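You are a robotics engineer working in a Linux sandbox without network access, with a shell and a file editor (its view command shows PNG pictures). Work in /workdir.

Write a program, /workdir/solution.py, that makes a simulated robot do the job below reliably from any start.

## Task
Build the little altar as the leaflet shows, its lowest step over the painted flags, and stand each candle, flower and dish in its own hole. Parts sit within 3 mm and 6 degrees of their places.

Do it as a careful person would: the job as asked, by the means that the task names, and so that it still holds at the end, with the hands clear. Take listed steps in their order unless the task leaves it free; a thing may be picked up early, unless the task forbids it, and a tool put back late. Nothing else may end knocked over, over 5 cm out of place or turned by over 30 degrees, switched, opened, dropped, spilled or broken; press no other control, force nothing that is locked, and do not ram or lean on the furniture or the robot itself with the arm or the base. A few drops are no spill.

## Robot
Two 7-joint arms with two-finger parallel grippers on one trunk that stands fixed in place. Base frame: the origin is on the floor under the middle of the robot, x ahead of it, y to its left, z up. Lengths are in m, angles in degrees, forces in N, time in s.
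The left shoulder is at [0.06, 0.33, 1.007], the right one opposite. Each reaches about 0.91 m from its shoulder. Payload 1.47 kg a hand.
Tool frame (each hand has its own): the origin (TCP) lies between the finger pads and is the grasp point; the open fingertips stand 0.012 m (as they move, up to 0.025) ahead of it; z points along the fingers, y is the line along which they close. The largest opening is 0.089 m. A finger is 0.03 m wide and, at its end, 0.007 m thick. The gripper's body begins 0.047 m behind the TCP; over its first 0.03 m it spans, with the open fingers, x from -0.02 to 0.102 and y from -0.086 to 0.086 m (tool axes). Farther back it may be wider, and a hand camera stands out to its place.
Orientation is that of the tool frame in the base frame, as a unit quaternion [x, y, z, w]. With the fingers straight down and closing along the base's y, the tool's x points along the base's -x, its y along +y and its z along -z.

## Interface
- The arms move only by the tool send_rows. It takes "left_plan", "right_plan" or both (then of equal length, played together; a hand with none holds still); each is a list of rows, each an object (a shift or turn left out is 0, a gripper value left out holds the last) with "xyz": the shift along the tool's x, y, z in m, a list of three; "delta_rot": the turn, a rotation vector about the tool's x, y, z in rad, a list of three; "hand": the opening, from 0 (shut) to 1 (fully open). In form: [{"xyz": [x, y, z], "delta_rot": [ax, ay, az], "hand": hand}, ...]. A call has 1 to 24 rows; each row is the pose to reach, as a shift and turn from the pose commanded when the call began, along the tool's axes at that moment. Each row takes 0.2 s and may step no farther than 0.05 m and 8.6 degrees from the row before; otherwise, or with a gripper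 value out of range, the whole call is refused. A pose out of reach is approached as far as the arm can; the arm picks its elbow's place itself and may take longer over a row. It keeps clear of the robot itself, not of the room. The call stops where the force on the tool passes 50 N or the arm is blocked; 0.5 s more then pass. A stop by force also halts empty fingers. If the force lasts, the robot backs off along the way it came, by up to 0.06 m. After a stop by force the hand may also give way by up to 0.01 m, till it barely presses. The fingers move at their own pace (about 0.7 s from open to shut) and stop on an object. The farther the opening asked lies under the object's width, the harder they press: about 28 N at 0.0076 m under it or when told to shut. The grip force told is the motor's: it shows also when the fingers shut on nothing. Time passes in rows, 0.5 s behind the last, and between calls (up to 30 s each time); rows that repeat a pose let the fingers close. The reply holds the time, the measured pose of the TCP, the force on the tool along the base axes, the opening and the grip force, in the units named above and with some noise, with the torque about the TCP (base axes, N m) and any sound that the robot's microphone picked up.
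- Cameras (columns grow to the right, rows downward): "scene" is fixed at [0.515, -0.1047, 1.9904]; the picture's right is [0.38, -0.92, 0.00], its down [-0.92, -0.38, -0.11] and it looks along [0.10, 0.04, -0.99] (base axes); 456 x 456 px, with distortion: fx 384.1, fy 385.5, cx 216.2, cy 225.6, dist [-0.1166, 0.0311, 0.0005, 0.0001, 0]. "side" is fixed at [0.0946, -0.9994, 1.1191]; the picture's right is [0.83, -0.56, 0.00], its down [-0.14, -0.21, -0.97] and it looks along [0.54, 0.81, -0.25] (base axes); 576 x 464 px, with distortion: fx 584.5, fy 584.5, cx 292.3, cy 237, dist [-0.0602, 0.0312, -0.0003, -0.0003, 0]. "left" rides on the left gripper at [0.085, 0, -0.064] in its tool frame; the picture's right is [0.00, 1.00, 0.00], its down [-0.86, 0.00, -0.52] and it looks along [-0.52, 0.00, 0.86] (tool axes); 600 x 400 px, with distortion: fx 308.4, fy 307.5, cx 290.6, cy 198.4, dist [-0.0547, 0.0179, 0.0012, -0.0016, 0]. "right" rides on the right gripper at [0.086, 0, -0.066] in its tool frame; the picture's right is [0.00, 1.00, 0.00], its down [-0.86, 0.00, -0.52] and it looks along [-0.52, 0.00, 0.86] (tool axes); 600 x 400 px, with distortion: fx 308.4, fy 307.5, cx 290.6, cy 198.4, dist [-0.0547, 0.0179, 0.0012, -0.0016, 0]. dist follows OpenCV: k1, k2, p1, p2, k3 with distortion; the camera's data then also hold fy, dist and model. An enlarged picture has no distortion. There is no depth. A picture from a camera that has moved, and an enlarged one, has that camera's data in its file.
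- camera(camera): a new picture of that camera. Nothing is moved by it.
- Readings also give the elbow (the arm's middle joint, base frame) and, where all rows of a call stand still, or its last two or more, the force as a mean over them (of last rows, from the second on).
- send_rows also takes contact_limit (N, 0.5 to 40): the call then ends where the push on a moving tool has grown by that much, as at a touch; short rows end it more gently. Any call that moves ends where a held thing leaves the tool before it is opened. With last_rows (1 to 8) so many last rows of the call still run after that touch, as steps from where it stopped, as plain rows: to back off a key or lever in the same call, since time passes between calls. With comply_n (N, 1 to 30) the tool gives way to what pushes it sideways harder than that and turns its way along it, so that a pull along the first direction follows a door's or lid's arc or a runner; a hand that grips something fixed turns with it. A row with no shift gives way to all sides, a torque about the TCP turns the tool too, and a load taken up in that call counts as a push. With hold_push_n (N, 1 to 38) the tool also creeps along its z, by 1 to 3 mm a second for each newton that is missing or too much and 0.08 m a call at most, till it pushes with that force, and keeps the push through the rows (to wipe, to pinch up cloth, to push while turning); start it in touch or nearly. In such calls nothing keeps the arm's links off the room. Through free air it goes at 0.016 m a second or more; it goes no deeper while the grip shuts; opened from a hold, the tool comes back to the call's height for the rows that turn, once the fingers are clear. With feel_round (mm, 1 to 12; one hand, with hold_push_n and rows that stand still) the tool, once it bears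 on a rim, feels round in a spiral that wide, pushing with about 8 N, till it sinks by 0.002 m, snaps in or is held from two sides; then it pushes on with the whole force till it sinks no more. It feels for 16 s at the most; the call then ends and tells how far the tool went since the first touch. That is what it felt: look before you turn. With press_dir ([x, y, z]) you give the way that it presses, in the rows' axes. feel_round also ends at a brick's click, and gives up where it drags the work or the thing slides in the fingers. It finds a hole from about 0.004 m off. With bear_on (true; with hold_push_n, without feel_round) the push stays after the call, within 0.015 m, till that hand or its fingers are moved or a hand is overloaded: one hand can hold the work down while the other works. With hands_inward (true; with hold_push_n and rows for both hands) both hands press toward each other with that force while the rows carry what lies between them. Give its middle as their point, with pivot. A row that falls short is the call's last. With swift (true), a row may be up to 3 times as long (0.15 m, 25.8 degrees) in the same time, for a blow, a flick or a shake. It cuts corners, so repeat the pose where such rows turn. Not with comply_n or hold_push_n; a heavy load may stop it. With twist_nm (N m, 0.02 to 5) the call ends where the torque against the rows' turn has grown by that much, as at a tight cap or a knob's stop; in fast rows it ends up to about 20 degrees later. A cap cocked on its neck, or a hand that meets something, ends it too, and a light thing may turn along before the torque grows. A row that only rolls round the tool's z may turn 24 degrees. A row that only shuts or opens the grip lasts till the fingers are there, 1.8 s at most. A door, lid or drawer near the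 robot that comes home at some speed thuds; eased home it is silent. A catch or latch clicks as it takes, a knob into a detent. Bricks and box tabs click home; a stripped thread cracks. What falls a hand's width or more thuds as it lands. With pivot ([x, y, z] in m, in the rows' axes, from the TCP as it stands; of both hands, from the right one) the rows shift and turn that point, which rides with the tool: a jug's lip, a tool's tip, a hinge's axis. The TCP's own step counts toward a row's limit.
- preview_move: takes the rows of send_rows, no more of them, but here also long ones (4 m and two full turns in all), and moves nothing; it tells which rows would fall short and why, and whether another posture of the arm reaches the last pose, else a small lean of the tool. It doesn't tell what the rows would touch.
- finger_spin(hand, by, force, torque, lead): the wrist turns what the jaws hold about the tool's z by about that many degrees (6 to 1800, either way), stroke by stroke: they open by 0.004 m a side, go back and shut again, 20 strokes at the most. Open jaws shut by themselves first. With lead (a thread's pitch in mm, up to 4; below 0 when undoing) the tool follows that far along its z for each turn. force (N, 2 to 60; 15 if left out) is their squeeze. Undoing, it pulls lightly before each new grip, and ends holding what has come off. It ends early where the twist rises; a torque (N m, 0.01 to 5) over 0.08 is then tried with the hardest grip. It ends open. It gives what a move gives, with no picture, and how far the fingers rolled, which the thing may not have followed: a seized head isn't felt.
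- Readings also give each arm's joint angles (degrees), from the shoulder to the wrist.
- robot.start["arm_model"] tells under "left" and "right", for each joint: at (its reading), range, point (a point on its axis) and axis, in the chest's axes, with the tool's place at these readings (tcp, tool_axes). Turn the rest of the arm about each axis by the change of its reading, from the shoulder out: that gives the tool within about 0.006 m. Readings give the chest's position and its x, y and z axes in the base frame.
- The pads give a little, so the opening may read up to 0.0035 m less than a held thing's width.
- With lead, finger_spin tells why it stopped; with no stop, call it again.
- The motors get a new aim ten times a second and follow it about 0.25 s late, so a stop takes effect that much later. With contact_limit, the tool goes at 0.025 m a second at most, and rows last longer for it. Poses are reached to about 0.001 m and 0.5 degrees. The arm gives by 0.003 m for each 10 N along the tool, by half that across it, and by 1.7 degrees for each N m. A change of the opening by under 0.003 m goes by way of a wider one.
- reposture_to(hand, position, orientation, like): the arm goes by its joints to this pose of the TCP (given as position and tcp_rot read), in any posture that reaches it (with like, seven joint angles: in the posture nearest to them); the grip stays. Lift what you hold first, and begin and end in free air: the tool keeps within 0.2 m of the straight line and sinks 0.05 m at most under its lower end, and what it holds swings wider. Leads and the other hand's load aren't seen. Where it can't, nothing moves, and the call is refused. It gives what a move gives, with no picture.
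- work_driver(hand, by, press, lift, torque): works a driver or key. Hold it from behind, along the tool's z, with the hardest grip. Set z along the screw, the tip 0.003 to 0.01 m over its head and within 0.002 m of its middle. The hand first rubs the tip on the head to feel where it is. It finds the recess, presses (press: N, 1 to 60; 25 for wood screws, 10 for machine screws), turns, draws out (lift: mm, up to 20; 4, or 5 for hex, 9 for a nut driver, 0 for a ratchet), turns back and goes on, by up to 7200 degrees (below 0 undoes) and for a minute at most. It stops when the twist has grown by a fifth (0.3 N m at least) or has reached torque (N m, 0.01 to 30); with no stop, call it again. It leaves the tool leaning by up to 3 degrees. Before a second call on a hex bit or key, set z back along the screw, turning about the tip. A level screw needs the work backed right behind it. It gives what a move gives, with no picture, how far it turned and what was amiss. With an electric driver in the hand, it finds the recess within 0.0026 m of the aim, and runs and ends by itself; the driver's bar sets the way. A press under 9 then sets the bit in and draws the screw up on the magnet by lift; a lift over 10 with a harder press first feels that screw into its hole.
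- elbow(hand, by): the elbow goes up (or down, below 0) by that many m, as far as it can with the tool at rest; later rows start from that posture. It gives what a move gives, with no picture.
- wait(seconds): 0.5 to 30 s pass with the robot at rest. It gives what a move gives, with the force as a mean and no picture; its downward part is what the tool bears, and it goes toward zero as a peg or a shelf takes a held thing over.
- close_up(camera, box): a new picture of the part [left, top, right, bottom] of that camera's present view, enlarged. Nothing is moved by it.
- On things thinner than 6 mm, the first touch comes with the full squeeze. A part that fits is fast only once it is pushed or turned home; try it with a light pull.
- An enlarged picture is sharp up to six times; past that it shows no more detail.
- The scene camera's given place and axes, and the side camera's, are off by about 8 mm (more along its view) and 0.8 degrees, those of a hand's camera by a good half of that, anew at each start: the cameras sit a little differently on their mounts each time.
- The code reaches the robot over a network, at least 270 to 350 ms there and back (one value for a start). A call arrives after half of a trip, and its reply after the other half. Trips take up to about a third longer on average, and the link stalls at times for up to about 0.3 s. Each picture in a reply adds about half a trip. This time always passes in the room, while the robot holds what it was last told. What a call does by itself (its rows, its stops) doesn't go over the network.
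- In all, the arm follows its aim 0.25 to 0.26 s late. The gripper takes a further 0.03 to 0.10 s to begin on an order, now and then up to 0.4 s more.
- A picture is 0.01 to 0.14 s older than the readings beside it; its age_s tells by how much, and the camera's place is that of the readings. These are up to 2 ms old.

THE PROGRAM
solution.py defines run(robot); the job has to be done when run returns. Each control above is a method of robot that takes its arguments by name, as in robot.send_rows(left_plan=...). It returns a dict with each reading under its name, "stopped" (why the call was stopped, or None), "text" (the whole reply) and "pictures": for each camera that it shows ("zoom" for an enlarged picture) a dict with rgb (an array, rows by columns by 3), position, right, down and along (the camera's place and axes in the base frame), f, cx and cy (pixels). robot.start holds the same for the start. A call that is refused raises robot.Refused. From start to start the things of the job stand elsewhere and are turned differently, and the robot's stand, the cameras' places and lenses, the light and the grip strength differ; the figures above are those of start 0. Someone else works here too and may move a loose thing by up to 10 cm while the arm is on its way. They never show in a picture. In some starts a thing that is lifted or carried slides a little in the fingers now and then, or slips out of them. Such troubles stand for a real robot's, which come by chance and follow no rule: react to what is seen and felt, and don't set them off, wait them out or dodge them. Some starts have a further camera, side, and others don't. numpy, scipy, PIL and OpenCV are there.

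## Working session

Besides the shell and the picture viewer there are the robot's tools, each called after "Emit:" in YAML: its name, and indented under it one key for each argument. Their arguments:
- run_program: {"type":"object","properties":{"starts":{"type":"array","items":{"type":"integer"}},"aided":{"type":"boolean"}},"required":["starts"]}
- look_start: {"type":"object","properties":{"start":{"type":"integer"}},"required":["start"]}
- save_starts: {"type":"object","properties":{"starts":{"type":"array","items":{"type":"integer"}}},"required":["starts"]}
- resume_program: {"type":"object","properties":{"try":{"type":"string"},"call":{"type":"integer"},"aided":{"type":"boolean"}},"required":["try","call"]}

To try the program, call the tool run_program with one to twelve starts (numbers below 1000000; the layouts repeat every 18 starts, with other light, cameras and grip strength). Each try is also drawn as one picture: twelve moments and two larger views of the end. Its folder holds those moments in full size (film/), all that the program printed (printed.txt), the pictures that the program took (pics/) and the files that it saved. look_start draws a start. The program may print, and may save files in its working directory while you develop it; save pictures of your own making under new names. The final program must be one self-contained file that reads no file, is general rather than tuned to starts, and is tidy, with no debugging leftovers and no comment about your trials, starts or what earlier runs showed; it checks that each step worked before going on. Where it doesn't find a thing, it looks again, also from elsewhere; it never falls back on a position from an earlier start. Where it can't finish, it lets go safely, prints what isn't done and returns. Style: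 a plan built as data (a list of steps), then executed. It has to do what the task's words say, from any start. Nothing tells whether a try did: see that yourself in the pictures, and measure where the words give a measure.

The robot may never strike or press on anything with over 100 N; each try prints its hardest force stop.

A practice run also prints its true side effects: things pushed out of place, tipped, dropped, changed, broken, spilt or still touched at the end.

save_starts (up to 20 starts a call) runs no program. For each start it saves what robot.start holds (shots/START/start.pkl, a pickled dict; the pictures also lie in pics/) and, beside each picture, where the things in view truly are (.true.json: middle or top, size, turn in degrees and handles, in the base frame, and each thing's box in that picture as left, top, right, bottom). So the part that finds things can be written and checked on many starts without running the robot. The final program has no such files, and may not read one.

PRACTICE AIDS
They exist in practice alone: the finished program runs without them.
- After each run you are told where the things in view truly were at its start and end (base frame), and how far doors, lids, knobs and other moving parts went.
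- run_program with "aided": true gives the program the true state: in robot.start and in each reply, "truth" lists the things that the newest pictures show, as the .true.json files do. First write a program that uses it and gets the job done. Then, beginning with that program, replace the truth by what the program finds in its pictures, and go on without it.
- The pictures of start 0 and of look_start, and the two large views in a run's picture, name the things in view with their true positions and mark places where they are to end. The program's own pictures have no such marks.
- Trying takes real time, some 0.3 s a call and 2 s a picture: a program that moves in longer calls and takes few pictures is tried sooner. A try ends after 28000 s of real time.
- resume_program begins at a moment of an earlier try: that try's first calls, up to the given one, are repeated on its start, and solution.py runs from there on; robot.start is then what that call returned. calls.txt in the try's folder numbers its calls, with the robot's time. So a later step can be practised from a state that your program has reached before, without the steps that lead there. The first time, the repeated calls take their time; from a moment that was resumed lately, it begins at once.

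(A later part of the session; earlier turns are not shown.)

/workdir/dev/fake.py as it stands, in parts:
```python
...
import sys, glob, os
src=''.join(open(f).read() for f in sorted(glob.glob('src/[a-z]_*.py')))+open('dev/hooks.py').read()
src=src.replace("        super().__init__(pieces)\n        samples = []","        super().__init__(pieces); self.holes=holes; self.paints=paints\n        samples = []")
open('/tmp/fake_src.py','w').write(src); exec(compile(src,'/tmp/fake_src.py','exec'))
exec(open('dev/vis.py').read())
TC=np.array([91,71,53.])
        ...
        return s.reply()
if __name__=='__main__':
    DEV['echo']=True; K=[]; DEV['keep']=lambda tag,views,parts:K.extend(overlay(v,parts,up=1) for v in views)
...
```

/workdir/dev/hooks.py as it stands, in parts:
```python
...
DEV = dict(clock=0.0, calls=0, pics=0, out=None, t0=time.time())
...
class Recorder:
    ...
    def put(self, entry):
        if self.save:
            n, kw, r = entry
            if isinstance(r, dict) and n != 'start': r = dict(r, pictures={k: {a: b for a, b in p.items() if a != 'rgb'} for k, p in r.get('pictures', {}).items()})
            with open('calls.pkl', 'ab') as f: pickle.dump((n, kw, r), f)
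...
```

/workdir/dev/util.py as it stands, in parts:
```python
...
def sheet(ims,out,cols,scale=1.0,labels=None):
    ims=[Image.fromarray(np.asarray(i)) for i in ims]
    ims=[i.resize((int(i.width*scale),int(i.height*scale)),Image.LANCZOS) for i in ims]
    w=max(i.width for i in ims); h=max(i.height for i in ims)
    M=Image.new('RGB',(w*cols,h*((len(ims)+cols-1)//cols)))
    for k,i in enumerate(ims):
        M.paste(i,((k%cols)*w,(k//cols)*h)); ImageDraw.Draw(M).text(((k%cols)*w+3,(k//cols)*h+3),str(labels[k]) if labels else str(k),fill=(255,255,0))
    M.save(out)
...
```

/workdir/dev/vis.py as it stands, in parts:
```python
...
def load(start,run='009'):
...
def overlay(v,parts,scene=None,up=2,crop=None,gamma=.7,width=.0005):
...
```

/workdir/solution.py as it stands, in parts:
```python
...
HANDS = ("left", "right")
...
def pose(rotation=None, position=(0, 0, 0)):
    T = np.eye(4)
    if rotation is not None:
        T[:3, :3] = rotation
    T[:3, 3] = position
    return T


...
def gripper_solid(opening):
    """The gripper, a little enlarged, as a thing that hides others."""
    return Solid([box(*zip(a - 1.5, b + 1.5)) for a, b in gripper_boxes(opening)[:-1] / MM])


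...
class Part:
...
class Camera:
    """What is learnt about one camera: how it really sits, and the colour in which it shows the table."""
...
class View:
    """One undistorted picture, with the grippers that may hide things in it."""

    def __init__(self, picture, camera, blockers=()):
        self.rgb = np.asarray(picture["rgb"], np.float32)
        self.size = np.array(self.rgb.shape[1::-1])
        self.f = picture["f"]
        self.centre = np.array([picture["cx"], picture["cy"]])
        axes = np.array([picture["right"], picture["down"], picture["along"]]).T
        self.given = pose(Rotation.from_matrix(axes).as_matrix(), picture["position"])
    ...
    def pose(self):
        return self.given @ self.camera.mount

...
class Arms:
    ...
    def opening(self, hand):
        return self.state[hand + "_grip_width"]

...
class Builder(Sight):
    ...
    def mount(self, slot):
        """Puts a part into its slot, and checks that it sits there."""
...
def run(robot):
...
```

```bash
cd /workdir; cut -c1-200 runs/010_start0/log.txt | sed 's/stopped in row \([0-9]*\).*/row \1/' | head -150
```

```text
[0 p0 0s c1] == survey
[38 p13 75s c30] wood side [(0.91), (0.9), (0.17)]
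[38 p13 75s c30] yellow marigold [(0.71), (0.64)]
[38 p13 75s c33] green arch [(0.86), (0.15)]
[38 p13 75s c35] green cross [(0.71), (0.26)]
[38 p13 75s c36] blue candle [(0.72), (0.71)]
[38 p13 75s c37] cream bowl [(0.78), (0.72), (0.36)]
[38 p13 75s c37] red pot [(0.59), (0.18)]
[38 p13 75s c38] white candle [(0.76), (0.69), (0.54)]
[38 p13 75s c39] wood post [(0.69), (0.68), (0.35)]
[38 p13 75s c41] survey [('base', (0.79)), ('purp', (0.92)), ('pink', (0.91)), ('oran', (0.9)), ('side', (0.92)), ('side', (0.92)), ('mari', (0.76)), ('mari', (0.71)), ('arch', (0.87)), ('cros', (0.74
[38 p13 75s c41] flags {-1: (0.7406206577119037), 1: 0.08}
[38 p13 75s c41] == mount wood side at (0, -100, 22)
[38 p13 75s c41] take side right 3.0 <0.853 -0.328 0.822 yaw-0 lean20 sp12 q[ 0 49  0]> <0.771 -0.130 0.824 yaw-1 lean20 sp62 q[-10  38  25]>
[41 p14 110s c41] refit side 0.9 (-0.1 -0.3 -0.6|0.0 0.0 -0.0)
[47 p14 122s c41] grip 0.008 [1.0, 0.0, -0.2] (0.1 0.5 0.9|0.1 0.2 -0.0)
[50 p14 133s c42] watch True <0.724 0.027 0.906 yaw105 lean-32 sp56 q[ 35  52 104]>
[53 p16 134s c42] gauge 0.91 (-0.3 -0.9 -6.2|-0.1 0.1 -0.1) 0.58 (-0.5 0.5 -0.3|0.0 -0.0 0.1)
[58 p16 145s c42] lower (0.1 -0.2 0.6|-0.3 0.0 -0.0) [0.2, -1.9, -0.5] row 16
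[63 p18 150s c42] misfit 0.88 (0.3 -0.1 0.5|0.1 0.0 0.1)
[63 p18 150s c42] == draw_base
[63 p18 150s c42] goal [ 0.624 -0.06   0.74 ] (-140.0 -30.8 0.6|-0.0 0.0 1.0)
[63 p18 150s c43] park bowl [0.568 0.256]
[63 p18 150s c43] take bowl left 0.0 <0.591 0.076 0.773 yaw-28 lean0 sp136 q[ 0 44 -3]> <0.568 0.256 0.773 yaw-15 lean0 sp211 q[ 0 36 -7]>
[66 p19 159s c43] refit bowl 0.66 (0.1 -0.5 0.8|0.0 0.0 0.8)
[72 p19 170s c43] grip 0.0439 [0.2, 0.0, -0.8] (-0.1 0.5 0.1|0.1 0.1 -0.2)
[75 p19 177s c43] lower (0.0 0.1 0.2|-0.1 0.0 -0.2) [-0.5, -0.5, -0.3] row 8
[77 p19 181s c45] park bowl [ 0.628 -0.56 ]
[77 p19 181s c46] take bowl right 0.4 <0.597 -0.098 0.772 yaw-34 lean-0 sp140 q[ 0 44 57]> <0.628 -0.560 0.773 yaw-75 lean0 sp112 q[ 0 48 53]>
[80 p20 186s c46] refit bowl 0.67 (-0.2 -0.5 0.3|0.0 0.0 1.2)
[86 p20 198s c46] grip 0.0434 [0.1, -0.2, 0.0] (-0.9 -0.6 -0.8|-0.0 -0.0 -0.0)
[90 p20 209s c46] lower (2.7 0.5 -1.2|0.1 0.2 -0.0) [-0.3, -1.3, -0.2] row 9
[92 p20 213s c47] park pot [0.568 0.436]
[92 p20 213s c47] take pot left 0.0 <0.581 -0.036 0.773 yaw-31 lean-0 sp88 q[ 0 51  4]> <0.568 0.436 0.773 yaw15 lean0 sp206 q[ 0 37  3]>
[95 p21 218s c47] refit pot 0.63 (-0.9 -0.2 -0.8|-0.0 -0.0 -0.9)
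[101 p21 229s c47] grip 0.0436 [-0.4, -0.3, 0.1] (1.0 0.9 0.0|0.1 -0.0 0.1)
[104 p21 239s c48] lower (-0.5 -0.3 -1.0|0.1 -0.1 0.1) [0.1, -1.2, 1.1] row 8
[106 p21 243s c48] take side right 1.2 <0.770 -0.129 0.823 yaw-1 lean10 sp25 q[-4 57 19]> <0.632 -0.160 0.824 yaw0 lean10 sp166 q[-5 36 21]>
[109 p22 248s c48] altar 0.85 (-0.3 -0.3 -0.2|0.0 0.0 0.1)
[115 p22 260s c48] grip 0.0079 [0.4, 1.3, -0.4] (1.1 -0.2 -0.8|0.2 -0.2 0.0)
[117 p22 268s c48] drawn None (1.5 -0.4 -0.8|0.0 0.0 -0.7)
[126 p24 284s c48] altar 0.73 (1.8 0.0 0.6|0.0 -0.0 -0.4)
[126 p24 284s c48] == mount wood side at (0, 100, 22)
[126 p24 284s c48] take side right 3.6 <0.853 -0.272 0.822 yaw-0 lean20 sp10 q[-2 50  6]> <0.637 0.039 0.824 yaw-1 lean20 sp102 q[-20  36  51]>
[129 p25 291s c49] refit side 0.88 (-0.2 -0.4 -0.7|0.0 0.0 -0.1)
[135 p25 303s c49] grip 0.008 [0.4, 1.8, 0.4] (-0.9 -0.0 -0.1|0.3 -0.0 0.2)
[140 p25 322s c49] watch True <0.630 0.201 0.909 yaw90 lean-32 sp136 q[37 61 72]>
[143 p27 323s c50] gauge 0.89 (1.4 -1.8 0.7|-1.0 -0.1 -0.1) 0.79 (-0.3 0.2 -0.4|0.0 -0.0 -0.0)
[148 p27 332s c50] lower (0.5 0.4 18.4|0.2 -0.2 0.0) [0.6, 0.2, 0.1] row 6
[149 p27 333s c50] lower (-0.0 -0.2 18.6|0.2 -0.2 0.0) [0.5, 0.3, 0.8] row 5
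[153 p29 336s c50] gauge 0.85 (-0.2 -0.7 -0.4|-0.3 -0.0 -0.0) 0.66 (0.3 -0.5 -0.1|0.0 -0.0 0.1)
[158 p29 345s c50] lower (0.1 0.8 18.4|-0.1 -0.2 -0.0) [0.0, -0.3, 0.6] row 6
[159 p29 347s c50] lower (-0.7 0.7 18.2|-0.1 -0.2 0.1) [-0.1, -0.3, 1.0] row 4
[163 p31 350s c50] gauge 0.86 (-0.0 -0.3 -0.2|-0.1 0.0 0.0) 0.68 (-0.0 -0.3 0.0|0.0 -0.0 -0.0)
[168 p31 358s c50] lower (-0.2 0.4 17.9|-0.2 -0.2 -0.1) [-1.0, 0.5, 0.5] row 6
[169 p31 360s c50] lower (-0.1 0.4 17.9|-0.2 -0.2 -0.1) [-0.1, 0.1, 1.1] row 5
[173 p33 363s c50] gauge 0.86 (0.1 -0.1 0.2|0.0 -0.1 -0.1) 0.73 (-0.0 -0.1 -0.1|0.0 -0.0 0.0)
[178 p33 372s c50] lower (-0.1 0.2 18.3|-0.1 -0.1 0.2) [0.1, 0.4, 1.2] row 6
[179 p33 374s c50] lower (1.0 0.3 18.2|-0.1 -0.2 0.2) [-0.3, -0.1, 1.0] row 5
[180 p33 375s c50] TROUBLE the part won't go in
[183 p33 380s c51] watch True <0.630 0.200 0.908 yaw90 lean-32 sp136 q[37 61 72]>
[186 p35 381s c51] gauge 0.9 (-0.3 -0.1 -0.0|-0.0 0.0 0.0) 0.83 (-0.2 0.1 -0.0|0.0 -0.0 -0.0)
[191 p35 390s c51] lower (0.9 0.6 18.2|-0.1 -0.2 -0.3) [-1.3, -0.9, 0.2] row 6
[192 p35 392s c51] lower (0.9 0.5 18.2|-0.1 -0.2 -0.3) [0.5, -0.2, 1.0] row 5
[196 p37 395s c51] gauge 0.78 (0.1 0.6 -0.0|0.5 0.0 0.1) 0.65 (0.3 -0.1 -0.1|-0.0 -0.0 0.1)
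[201 p37 403s c51] lower (1.2 1.5 18.3|0.2 -0.2 0.1) [-0.3, -0.1, -0.2] row 6
[202 p37 405s c51] lower (0.2 0.9 18.3|0.1 -0.2 -0.0) [0.0, -0.1, 1.3] row 5
[206 p39 408s c51] gauge 0.86 (-0.0 -0.3 -0.0|-0.3 0.1 -0.1) 0.62 (-0.2 0.3 0.1|0.0 -0.0 -0.0)
[211 p39 417s c51] lower (-0.2 -0.3 18.1|0.2 -0.1 -0.0) [-0.1, 0.5, 0.0] row 6
[212 p39 418s c51] lower (-0.0 -0.2 18.1|0.2 -0.1 -0.0) [-0.5, -0.3, 1.3] row 5
[216 p41 421s c51] gauge 0.85 (-0.1 -0.5 -0.0|-0.3 -0.1 -0.1) 0.69 (0.1 0.0 -0.1|0.0 -0.0 -0.0)
[221 p41 430s c51] lower (0.1 -0.2 18.1|-0.1 -0.2 0.2) [0.1, 0.2, 0.0] row 6
[222 p41 432s c51] lower (0.5 -0.3 18.1|-0.1 -0.2 0.2) [-0.1, 0.1, 0.0] row 5
[223 p41 434s c51] TROUBLE the part won't go in
[225 p41 436s c52] watch True <0.630 0.201 0.908 yaw90 lean-32 sp136 q[37 61 72]>
[228 p43 438s c52] gauge 0.88 (0.2 -0.2 0.3|0.1 0.1 0.0) 0.82 (0.2 -0.3 0.1|0.0 -0.0 0.0)
[233 p43 446s c52] lower (-0.6 -1.4 17.5|0.0 -0.5 0.1) [0.2, -0.6, -0.1] row 5
[234 p43 448s c52] lower (0.2 -2.1 15.3|0.1 0.2 -0.1) [0.0, -1.6, -0.9] row 5
[238 p45 451s c52] gauge 0.85 (0.2 -0.1 0.1|-0.2 -0.1 -0.0) 0.72 (-0.1 0.1 0.1|0.0 -0.0 -0.0)
[243 p45 460s c52] lower (1.3 -0.0 18.2|-0.2 -0.2 0.1) [-0.1, -0.2, -0.1] row 6
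[244 p45 462s c52] lower (0.9 0.1 18.2|-0.3 -0.2 -0.0) [0.0, -0.8, 0.7] row 5
[248 p47 465s c52] gauge 0.8 (-0.4 1.0 0.0|1.0 0.1 0.0) 0.69 (-0.0 -0.4 -0.2|-0.0 -0.0 0.0)
[253 p47 473s c52] lower (0.5 -0.6 16.7|-0.1 0.0 0.1) [0.3, -1.0, 0.1] row 6
[254 p47 475s c52] lower (0.2 -0.6 15.4|-0.0 -0.1 -0.0) [-0.3, 0.2, -0.4] row 4
[258 p49 478s c52] gauge 0.84 (0.2 -0.2 -0.1|-0.4 -0.1 0.1) 0.7 (0.2 0.7 0.0|0.0 -0.0 -0.0)
[263 p49 486s c52] lower (0.6 -0.7 17.8|0.0 0.3 -0.3) [0.3, -0.1, -0.4] row 6
[264 p49 490s c52] lower (0.0 -0.2 0.5|-0.6 -0.2 -0.1) [-0.1, -1.5, 0.4] row 13
[269 p51 496s c52] misfit 0.9 (-0.2 0.2 0.5|-0.1 -0.2 -0.0)
[269 p51 496s c52] == mount purple step at (-60, 0, 52)
[269 p51 496s c53] take purple step left 0.7 <0.723 0.167 0.766 yaw-0 lean0 sp42 q[ 0 59 14]> <0.568 -0.059 0.805 yaw-91 lean-0 sp83 q[  0  55 -54]>
[272 p52 502s c53] refit purple step 0.97 (0.1 -0.6 0.5|-0.4 0.0 -0.0)
[278 p52 512s c53] grip 0.0557 [-0.4, 1.0, -0.4] (0.4 -0.7 0.2|0.4 0.4 -0.3)
[287 p52 536s c54] watch True <0.407 -0.061 0.937 yaw180 lean-32 sp337 q[ -43   33 -100]>
[290 p54 538s c54] gauge 0.94 (-0.1 -0.8 -0.9|-0.4 0.1 -0.1) 0.8 (-0.9 -0.6 1.1|0.0 0.0 -0.0)
[295 p54 547s c54] lower (0.3 -0.5 -0.4|-0.1 -0.0 0.0) [1.2, -0.7, 1.3] row 11
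[300 p56 552s c54] misfit 0.93 (0.0 -0.6 0.0|0.0 0.0 0.0)
[300 p56 552s c54] == mount orange step at (0, 0, 82)
[300 p56 552s c54] take orange step left 0.8 <0.739 0.370 0.769 yaw5 lean-0 sp44 q[10 59 -6]> <0.627 -0.061 0.836 yaw-91 lean-0 sp31 q[  0  68 -57]>
[303 p57 559s c54] refit orange step 0.98 (1.3 -0.1 -3.3|8.1 0.5 -0.0)
[309 p57 569s c54] grip 0.0559 [0.8, 0.1, 0.3] (0.6 0.6 0.2|0.2 -0.1 0.1)
[316 p57 585s c55] watch True <0.352 -0.061 1.024 yaw180 lean-32 sp324 q[ -33   52 -107]>
[319 p59 586s c55] gauge 0.97 (-0.2 -0.3 -0.2|0.4 0.7 -0.0) 0.75 (0.0 0.2 0.2|0.0 -0.0 0.0)
[324 p59 596s c55] lower (-0.7 -0.0 0.0|0.0 -0.1 0.1) [0.0, -0.3, 0.8] row 11
[329 p61 601s c56] misfit 0.98 (-0.5 0.3 -0.0|0.0 -0.0 -0.0)
[329 p61 601s c56] == mount pink step at (60, 0, 112)
[329 p61 601s c56] take pink step left 3.8 <0.776 0.260 0.770 yaw2 lean20 sp84 q[-6 27 12]> <0.687 -0.062 0.870 yaw-91 lean20 sp17 q[ 20  65 -71]>
[332 p62 608s c57] refit pink step 0.99 (-0.2 -0.6 0.3|-0.1 0.0 0.0)
[338 p62 619s c57] grip 0.0562 [-0.1, 0.2, 0.1] (-1.1 0.1 -0.6|0.0 0.1 -0.0)
[341 p62 628s c57] watch True <0.477 -0.063 1.024 yaw180 lean-32 sp265 q[ -31   41 -120]>
[344 p64 629s c57] gauge 0.97 (-0.2 -1.7 -0.2|-0.0 0.2 -0.0) 0.52 (-0.3 0.7 -0.1|0.0 0.0 -0.1)
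[349 p64 639s c57] lower (0.5 -0.2 -0.1|0.1 -0.0 0.1) [-1.1, 0.6, 3.6] None
[354 p66 644s c58] misfit 0.97 (0.2 0.2 0.0|0.0 0.1 -0.1)
[354 p66 644s c58] == mount green cross at (60, 0, 120)
[354 p66 644s c58] take cross right 1.7 <0.695 -0.320 0.842 yaw90 lean10 sp83 q[ 12  60 -98]> <0.687 -0.062 0.946 yaw89 lean10 sp33 q[ 10  74 -71]>
[357 p67 651s c58] refit cross 0.79 (0.2 -0.4 -1.3|0.0 -0.0 -0.5)
[363 p67 662s c58] grip 0.0077 [0.0, 0.2, -0.7] (-0.3 0.6 -0.2|-0.2 -0.0 -0.0)
[368 p67 681s c59] watch True <0.533 -0.018 1.008 yaw165 lean-32 sp207 q[ -24   32 -137]>
[371 p69 682s c59] gauge 0.8 (-0.1 -0.8 1.7|0.0 0.0 -0.5) 0.97 (0.2 -0.2 -0.9|0.0 -0.0 -0.1)
[376 p69 692s c59] lower (-0.3 0.8 0.7|-0.3 0.0 -0.2) [0.2, -0.3, 0.4] row 12
[381 p71 698s c59] misfit 0.8 (0.2 0.3 0.7|0.1 -0.1 0.3)
[381 p71 698s c59] == mount yellow marigold at (60, 60, 120)
[381 p71 698s c61] take marigold right 1.2 <0.695 -0.370 0.802 yaw15 lean10 sp127 q[  6  38 -24]> <0.689 -0.001 0.905 yaw74 lean10 sp29 q[  8  67 -51]>
[384 p72 705s c61] refit marigold 0.69 (0.4 -0.1 -0.0|-0.0 0.0 -0.0)
[392 p72 724s c62] grip 0.0297 [0.2, 0.4, 0.2] (0.1 0.4 0.6|-0.1 -0.1 0.3)
[402 p72 753s c62] watch True <0.532 0.041 1.005 yaw165 lean-32 sp244 q[ -21   28 -145]>
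[405 p74 754s c62] gauge 0.43 (-0.2 -0.9 -0.7|0.2 -0.0 -0.0) 0.96 (-0.1 -0.5 0.1|0.0 0.0 0.2)
[410 p74 764s c62] lower (0.4 1.2 1.2|-0.2 -0.1 -0.2) [-0.2, -0.5, 1.0] row 12
[415 p76 769s c63] misfit 0.58 (-0.0 0.4 0.8|-0.7 -0.0 -0.0)
[415 p76 769s c63] == mount yellow marigold at (60, -60, 120)
[415 p76 769s c64] take marigold right 0.5 <0.695 -0.270 0.803 yaw43 lean-0 sp86 q[  0  54 -38]> <0.686 -0.122 0.905 yaw59 lean0 sp47 q[  0  71 -40]>
[418 p77 776s c64] refit marigold 0.73 (0.4 0.3 -0.0|0.0 0.0 -0.0)
[424 p77 788s c64] grip 0.03 [-0.4, -0.1, -0.6] (-0.5 -0.7 1.0|0.3 -0.1 0.4)
[432 p77 805s c65] watch True <0.476 -0.065 1.034 yaw165 lean-32 sp200 q[ -27   39 -129]>
[435 p79 806s c65] gauge 0.47 (-0.7 -1.3 -2.2|0.4 -0.3 -0.0) 0.92 (-1.4 -1.3 -1.0|0.0 0.0 -0.2)
[440 p79 816s c65] lower (-0.0 1.3 1.1|0.3 0.1 -0.3) [0.7, -1.1, 0.4] row 12
[445 p81 822s c65] misfit 0.6 (0.5 0.3 0.1|0.1 0.3 0.0)
[445 p81 822s c65] == mount wood post at (60, 118, 120)
[445 p81 822s c68] take post right 1.8 <0.645 -0.270 0.816 yaw60 lean20 sp175 q[ 30  36 -81]> <0.690 0.055 0.918 yaw59 lean20 sp45 q[ 12  52 -36]>
[448 p82 830s c69] refit post 0.68 (-0.0 -0.2 -0.2|-0.0 0.0 0.1)
[454 p82 842s c69] grip 0.0161 [-0.1, -0.2, -0.2] (-0.0 -0.2 -1.0|-0.0 -0.1 0.0)
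[459 p82 862s c70] watch True <0.575 0.170 1.004 yaw135 lean-32 sp243 q[ 30  34 126]>
[462 p84 864s c70] gauge 0.65 (0.2 0.0 0.4|-0.1 0.3 0.0) 0.88 (0.3 1.4 0.5|0.0 0.0 -0.0)
[467 p84 874s c70] lower (-0.4 0.4 0.3|0.1 0.1 -0.5) [-0.1, 0.0, 2.5] None
[472 p86 879s c70] misfit 0.74 (-0.1 0.4 0.6|-0.2 -0.1 -0.0)
[472 p86 879s c70] == mount wood post at (60, -118, 120)
[472 p86 879s c70] take post right 0.0 <0.645 -0.370 0.815 yaw1 lean0 sp136 q[ 0 49 -5]> <0.685 -0.180 0.919 yaw14 lean0 sp60 q[ 0 70  0]>
[475 p87 886s c71] refit post 0.59 (-0.2 -0.3 0.0|0.0 0.0 -0.4)
[481 p87 898s c71] grip 0.0159 [-0.4, 0.4, -0.8] (0.1 1.6 -1.0|-0.1 0.0 0.4)
[484 p87 906s c71] watch True <0.643 -0.024 1.003 yaw105 lean-32 sp92 q[ 31  52 114]>
[487 p89 907s c71] gauge 0.57 (0.1 -0.4 1.5|0.0 0.1 0.0) 0.82 (-0.5 0.5 0.5|-0.0 0.0 -0.0)
```

View /workdir/runs/010_start0/film.png

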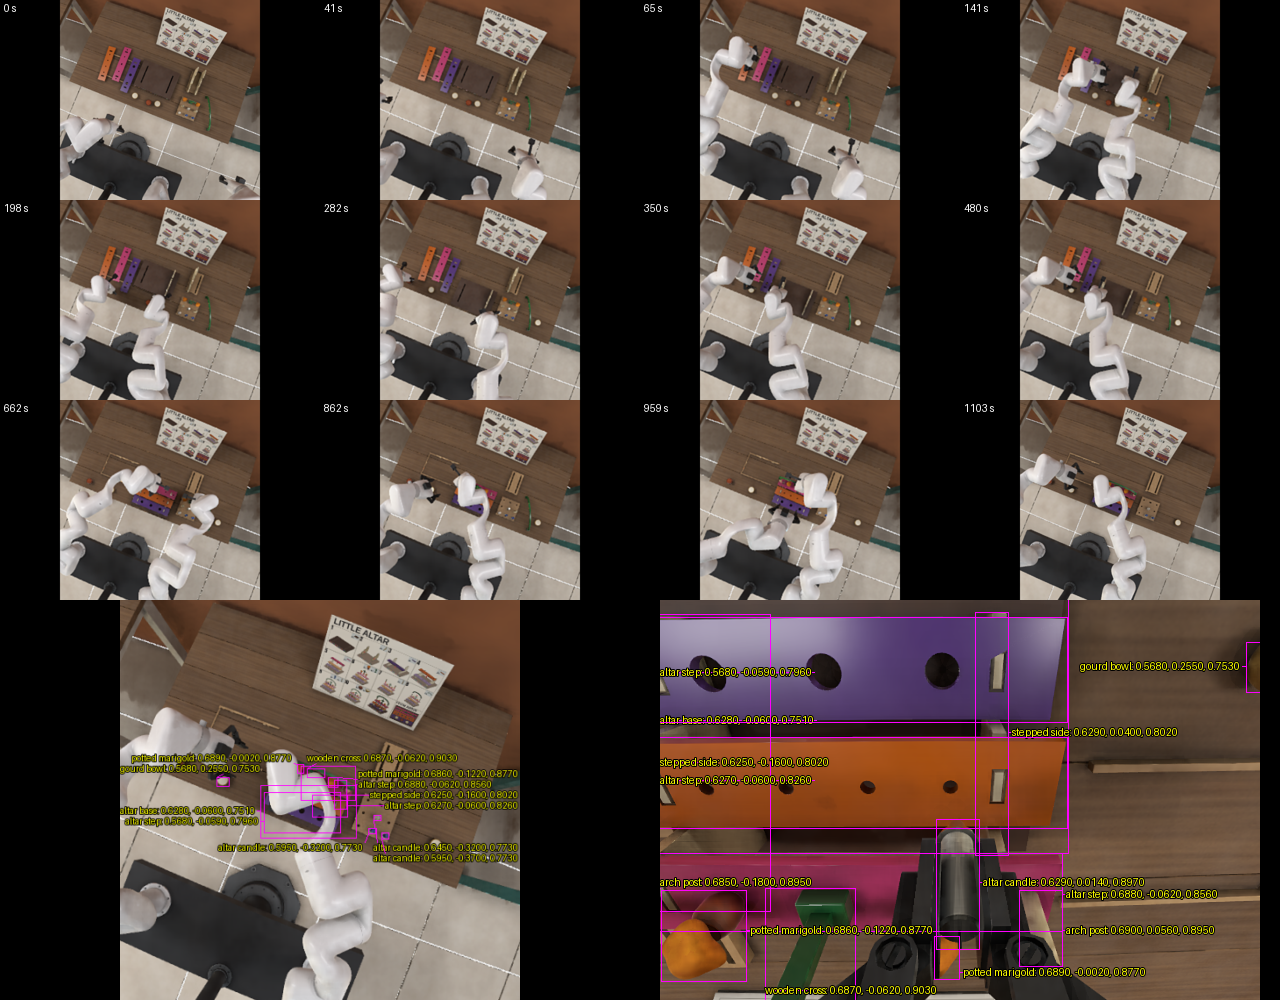

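```bash
cd /workdir && cat > dev/replay.py <<'EOF'
"""Replays a recorded run offline: replay.py RUNDIR [last call] ; keeps (tag, call, views, parts) in K"""
import sys, glob, os, copy
def load_calls(d):
    import pickle, cv2
    L=[]
    with open(d+'/calls.pkl','rb') as f:
        while True:
            try: L.append(pickle.load(f))
            except EOFError: break
    return L
class Done(Exception): pass
class Replay:
    class Refused(Exception): pass
    def __init__(s,d,last=10**9):
        s.L=load_calls(d); s.start=s.L[0][2]; s.i=0; s.last=last; s.pics=sorted(glob.glob(d+'/pics/*_zoom.png'),key=lambda f:int(os.path.basename(f).split('_')[0])); s.k=0
    def __getattr__(s,name):
        def call(**kw):
            s.i+=1
            if s.i>=len(s.L) or s.i>s.last: raise Done()
            n,a,r=s.L[s.i]
            if n!=name: raise Done(f'diverged at {s.i}: {n} vs {name}')
            if isinstance(r,str): raise s.Refused(r)
            if r['pictures']: r['pictures']['zoom']['rgb']=cv2.imread(s.pics[s.k])[...,::-1].copy(); s.k+=1
            return r
        return call
def replay(d,last=10**9,echo=True):
    exec(compile(open(d+'/solution.py').read(),d+'/solution.py','exec'),globals()); exec(open('dev/vis.py').read(),globals())
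    DEV['echo']=True; K=[]
    if not echo: globals()['note']=lambda *a:None
    def kp(tag,views,parts):
        K.append((tag,DEV['calls'],[dict(pic=dict(rgb=v.rgb.astype(np.uint8),f=v.f,cx=v.centre[0],cy=v.centre[1],position=v.given[:3,3],right=v.given[:3,0],down=v.given[:3,1],along=v.given[:3,2]),mount=v.camera.mount.copy(),colour=v.camera.table_colour,grippers=[(s.corners[:,1].max(),T) for s,T in v.blockers],w=[R.L[R.i][2][h+'_grip_width'] for h in HANDS]) for v in views],[(p.colour,p.kind,p.pose.copy(),p.sunk) for p in parts]))
    DEV['keep']=kp; R=Replay(d,last)
    try: run(R)
    except Done as e: print('done',e)
    pickle.dump(K,open(d+'/kept.pkl','wb')); return K
if __name__=='__main__': replay(sys.argv[1],int(sys.argv[2]) if len(sys.argv)>2 else 10**9,False)
EOF
cat > dev/env.py <<'EOF'
import glob
exec(open('dev/replay.py').read().split("def replay(")[0])
exec(compile(''.join(open(f).read() for f in sorted(glob.glob('src/[a-z]_*.py')))+open('dev/hooks.py').read(),'all','exec')); exec(open('dev/vis.py').read()); DEV['echo']=True
def kept(d):
    out=[]
    for tag,call,vs,ps in pickle.load(open(d+'/kept.pkl','rb')):
        out.append((tag,call,[View(v['pic'],Camera(mount=v['mount'],table_colour=v['colour']),[(gripper_solid(w),T) for w,(_,T) in zip(v['w'],v['grippers'])]) for v in vs],[Part(*p) for p in ps]))
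    return out
EOF
export OMP_NUM_THREADS=1; (python3 dev/replay.py runs/010_start0 | tail -3) & python3 dev/replay.py runs/010_start21 | tail -3; wait; cut -c1-200 runs/010_start21/log.txt | sed 's/stopped in row \([0-9]*\).*/row \1/' | sed -n '14,24p'; tail -5 /tmp/fake5.txt | cut -c1-200; grep -c hits /tmp/fake5.txt
```

```text
[37 p13 77s c40] take side right 1.6 <0.839 -0.325 0.826 yaw1 lean20 sp26 q[ 0 45  0]> <0.793 -0.160 0.824 yaw-2 lean20 sp48 q[-9 40 22]>
[40 p14 111s c40] refit side 0.7 (-0.5 -1.9 -1.3|-0.0 -0.0 -0.6)
[46 p14 124s c40] grip 0.0079 [0.2, -0.4, -0.2] (-0.6 -0.2 0.1|0.0 0.1 -0.1)
[49 p14 134s c41] watch True <0.743 -0.007 0.909 yaw105 lean-32 sp30 q[ 32  55 110]>
[52 p16 136s c41] gauge 0.39 (-0.0 0.4 -2.1|0.2 0.0 0.2) 0.72 (-0.7 -0.2 0.0|-0.0 0.0 -0.0)
[57 p16 145s c41] lower (1.5 -0.2 18.4|0.3 -0.2 0.1) [-0.2, 0.8, -0.3] row 7
[58 p16 147s c41] lower (0.8 -0.1 18.2|0.4 -0.3 -0.2) [-0.6, 0.6, 1.8] row 5
[62 p18 150s c41] gauge 0.34 (0.4 -0.5 -0.3|-0.9 -0.1 0.0) 0.54 (-0.1 0.8 -0.0|-0.0 0.0 0.0)
[67 p18 159s c41] lower (0.0 -0.6 17.6|-0.1 -0.8 0.1) [-0.1, 1.0, 0.7] row 6
[68 p18 161s c41] lower (0.5 -0.5 17.9|0.2 -0.5 0.3) [0.0, -0.8, 1.0] row 5
[72 p20 164s c41] gauge 0.34 (-2.6 -0.5 0.1|-0.0 -0.0 0.3) 0.56 (0.0 0.3 0.4|-0.0 -0.0 -0.0)
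[228 p50 410s c56] TEXT out of reach
[228 p50 410s c56] TROUBLE the right hand was stopped: out of reach
mount yellow marigold at (60, 60, 120) - the right hand was stopped: out of reach
Not done from here on: mount yellow marigold at (60, 60, 120)
6 mounted
0Traceback (most recent call last):
  File "/workdir/dev/replay.py", line 36, in <module>
    if __name__=='__main__': replay(sys.argv[1],int(sys.argv[2]) if len(sys.argv)>2 else 10**9,False)
                             ~~~~~~^^^^^^^^^^^^^^^^^^^^^^^^^^^^^^^^^^^^^^^^^^^^^^^^^^^^^^^^^^^^^^^^^^
  File "/workdir/dev/replay.py", line 33, in replay
    try: run(R)
         ~~~^^^
  File "runs/010_start0/solution.py", line 1582, in run
    getattr(builder, action)(*arguments)
    ~~~~~~~~~~~~~~~~~~~~~~~~^^^^^^^^^^^^
  File "runs/010_start0/solution.py", line 1452, in mount
    if not self.gauge(hand, slot, watched):
           ~~~~~~~~~~^^^^^^^^^^^^^^^^^^^^^
  File "runs/010_start0/solution.py", line 1358, in gauge
    keep("gauge", views, self.parts)  # DEV
    ~~~~^^^^^^^^^^^^^^^^^^^^^^^^^^^^
  File "runs/010_start0/solution.py", line 1607, in keep
    if DEV.get('keep'): DEV['keep'](tag, views, parts)
                        ~~~~~~~~~~~^^^^^^^^^^^^^^^^^^^
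  File "/workdir/dev/replay.py", line 31, in kp
    K.append((tag,DEV['calls'],[dict(pic=dict(rgb=v.rgb.astype(np.uint8),f=v.f,cx=v.centre[0],cy=v.centre[1],position=v.given[:3,3],right=v.given[:3,0],down=v.given[:3,1],along=v.given[:3,2]),mount=v.camera.mount.copy(),colour=v.camera.table_colour,grippers=[(s.corners[:,1].max(),T) for s,T in v.blockers],w=[R.L[R.i][2][h+'_grip_width'] for h in HANDS]) for v in views],[(p.colour,p.kind,p.pose.copy(),p.sunk) for p in parts]))
                                                                                                                                                                                                                                                                                                                      ~~~~~~~~~~~^^^^^^^^^^^^^^^^^
KeyError: 'left_grip_width'
Traceback (most recent call last):
  File "/workdir/dev/replay.py", line 36, in <module>
    if __name__=='__main__': replay(sys.argv[1],int(sys.argv[2]) if len(sys.argv)>2 else 10**9,False)
                             ~~~~~~^^^^^^^^^^^^^^^^^^^^^^^^^^^^^^^^^^^^^^^^^^^^^^^^^^^^^^^^^^^^^^^^^^
  File "/workdir/dev/replay.py", line 33, in replay
    try: run(R)
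         ~~~^^^
  File "runs/010_start21/solution.py", line 1582, in run
    getattr(builder, action)(*arguments)
    ~~~~~~~~~~~~~~~~~~~~~~~~^^^^^^^^^^^^
  File "runs/010_start21/solution.py", line 1452, in mount
    if not self.gauge(hand, slot, watched):
           ~~~~~~~~~~^^^^^^^^^^^^^^^^^^^^^
  File "runs/010_start21/solution.py", line 1358, in gauge
    keep("gauge", views, self.parts)  # DEV
    ~~~~^^^^^^^^^^^^^^^^^^^^^^^^^^^^
  File "runs/010_start21/solution.py", line 1607, in keep
    if DEV.get('keep'): DEV['keep'](tag, views, parts)
                        ~~~~~~~~~~~^^^^^^^^^^^^^^^^^^^
  File "/workdir/dev/replay.py", line 31, in kp
    K.append((tag,DEV['calls'],[dict(pic=dict(rgb=v.rgb.astype(np.uint8),f=v.f,cx=v.centre[0],cy=v.centre[1],position=v.given[:3,3],right=v.given[:3,0],down=v.given[:3,1],along=v.given[:3,2]),mount=v.camera.mount.copy(),colour=v.camera.table_colour,grippers=[(s.corners[:,1].max(),T) for s,T in v.blockers],w=[R.L[R.i][2][h+'_grip_width'] for h in HANDS]) for v in views],[(p.colour,p.kind,p.pose.copy(),p.sunk) for p in parts]))
                                                                                                                                                                                                                                                                                                                      ~~~~~~~~~~~^^^^^^^^^^^^^^^^^
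KeyError: 'left_grip_width'
```

```bash
cd /workdir && sed -i "s/w=\[R.L\[R.i\]\[2\]\[h+'_grip_width'\] for h in HANDS\]/w=[[r[h+'_grip_width'] for _,_,r in R.L[:R.i+1] if h+'_grip_width' in r][-1] for h in HANDS]/" dev/replay.py && export OMP_NUM_THREADS=1; (python3 dev/replay.py runs/010_start0 | tail -1) & python3 dev/replay.py runs/010_start21 | tail -1; wait
cat > /tmp/a.py <<'EOF'
exec(open('dev/env.py').read())
ims=[]
for d,c in (('runs/010_start0',143),('runs/010_start21',52)):
    for tag,call,V,P in kept(d):
        if call==c: ims+=[overlay(v,P,up=1.5) for v in V]
sheet(ims,'v/a.png',2)
L=load_calls('runs/010_start0'); print(L[143][2].keys()); print(L[148][2]['text'])
EOF
python3 /tmp/a.py
```

```text
Not done from here on: mount wood side at (0, -100, 22)
Not done from here on: mount white candle at (0, 72, 90)
dict_keys(['stopped', 'text', '2.14 times; it has an f, cx and cy of its own', 'truth', 'pictures'])
clock: 331.6
left_position: [0.6301, 0.2007, 0.9095]
left_tcp_rot: [0.682, 0.677, -0.194, 0.196]
left_contact_force: [-0.5, -0.7, 0.9]
left_ft_torque: [-0.01, 0.0, 0.02]
left_grip_width: 0.0889
left_grip_force: 0.1
left_joint angles: [-6.5, 24.5, 10.2, 99.2, 32.7, 59.5, 74.7]
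left_elbow: [0.2278, 0.3394, 1.2527]
right_position: [0.6363, 0.0407, 0.8411]
right_tcp_rot: [0.985, -0.011, 0.174, -0.008]
right_contact_force: [0.6, 0.2, 0.1]
right_ft_torque: [0.0, 0.0, -0.05]
right_grip_width: 0.008
right_grip_force: 27.4
right_joint angles: [47.4, 39.6, -15.3, 89.5, -2.7, 35.4, 40.1]
right_elbow: [0.2216, -0.1741, 1.2025]
right joints allow a turn about the tool's z of: [160.0, -240.0]
chest position: [-0.0, 0.0001, 1.007]
chest axes: [[1.0, 0.0, 0.0], [0.0, 1.0, 0.0], [0.0, 0.0, 1.0]]
stopped in row 6 (right hand): the force on the tool changed by as much as was asked; the commanded pose now lies on the row's line, as far along as the tool got
```

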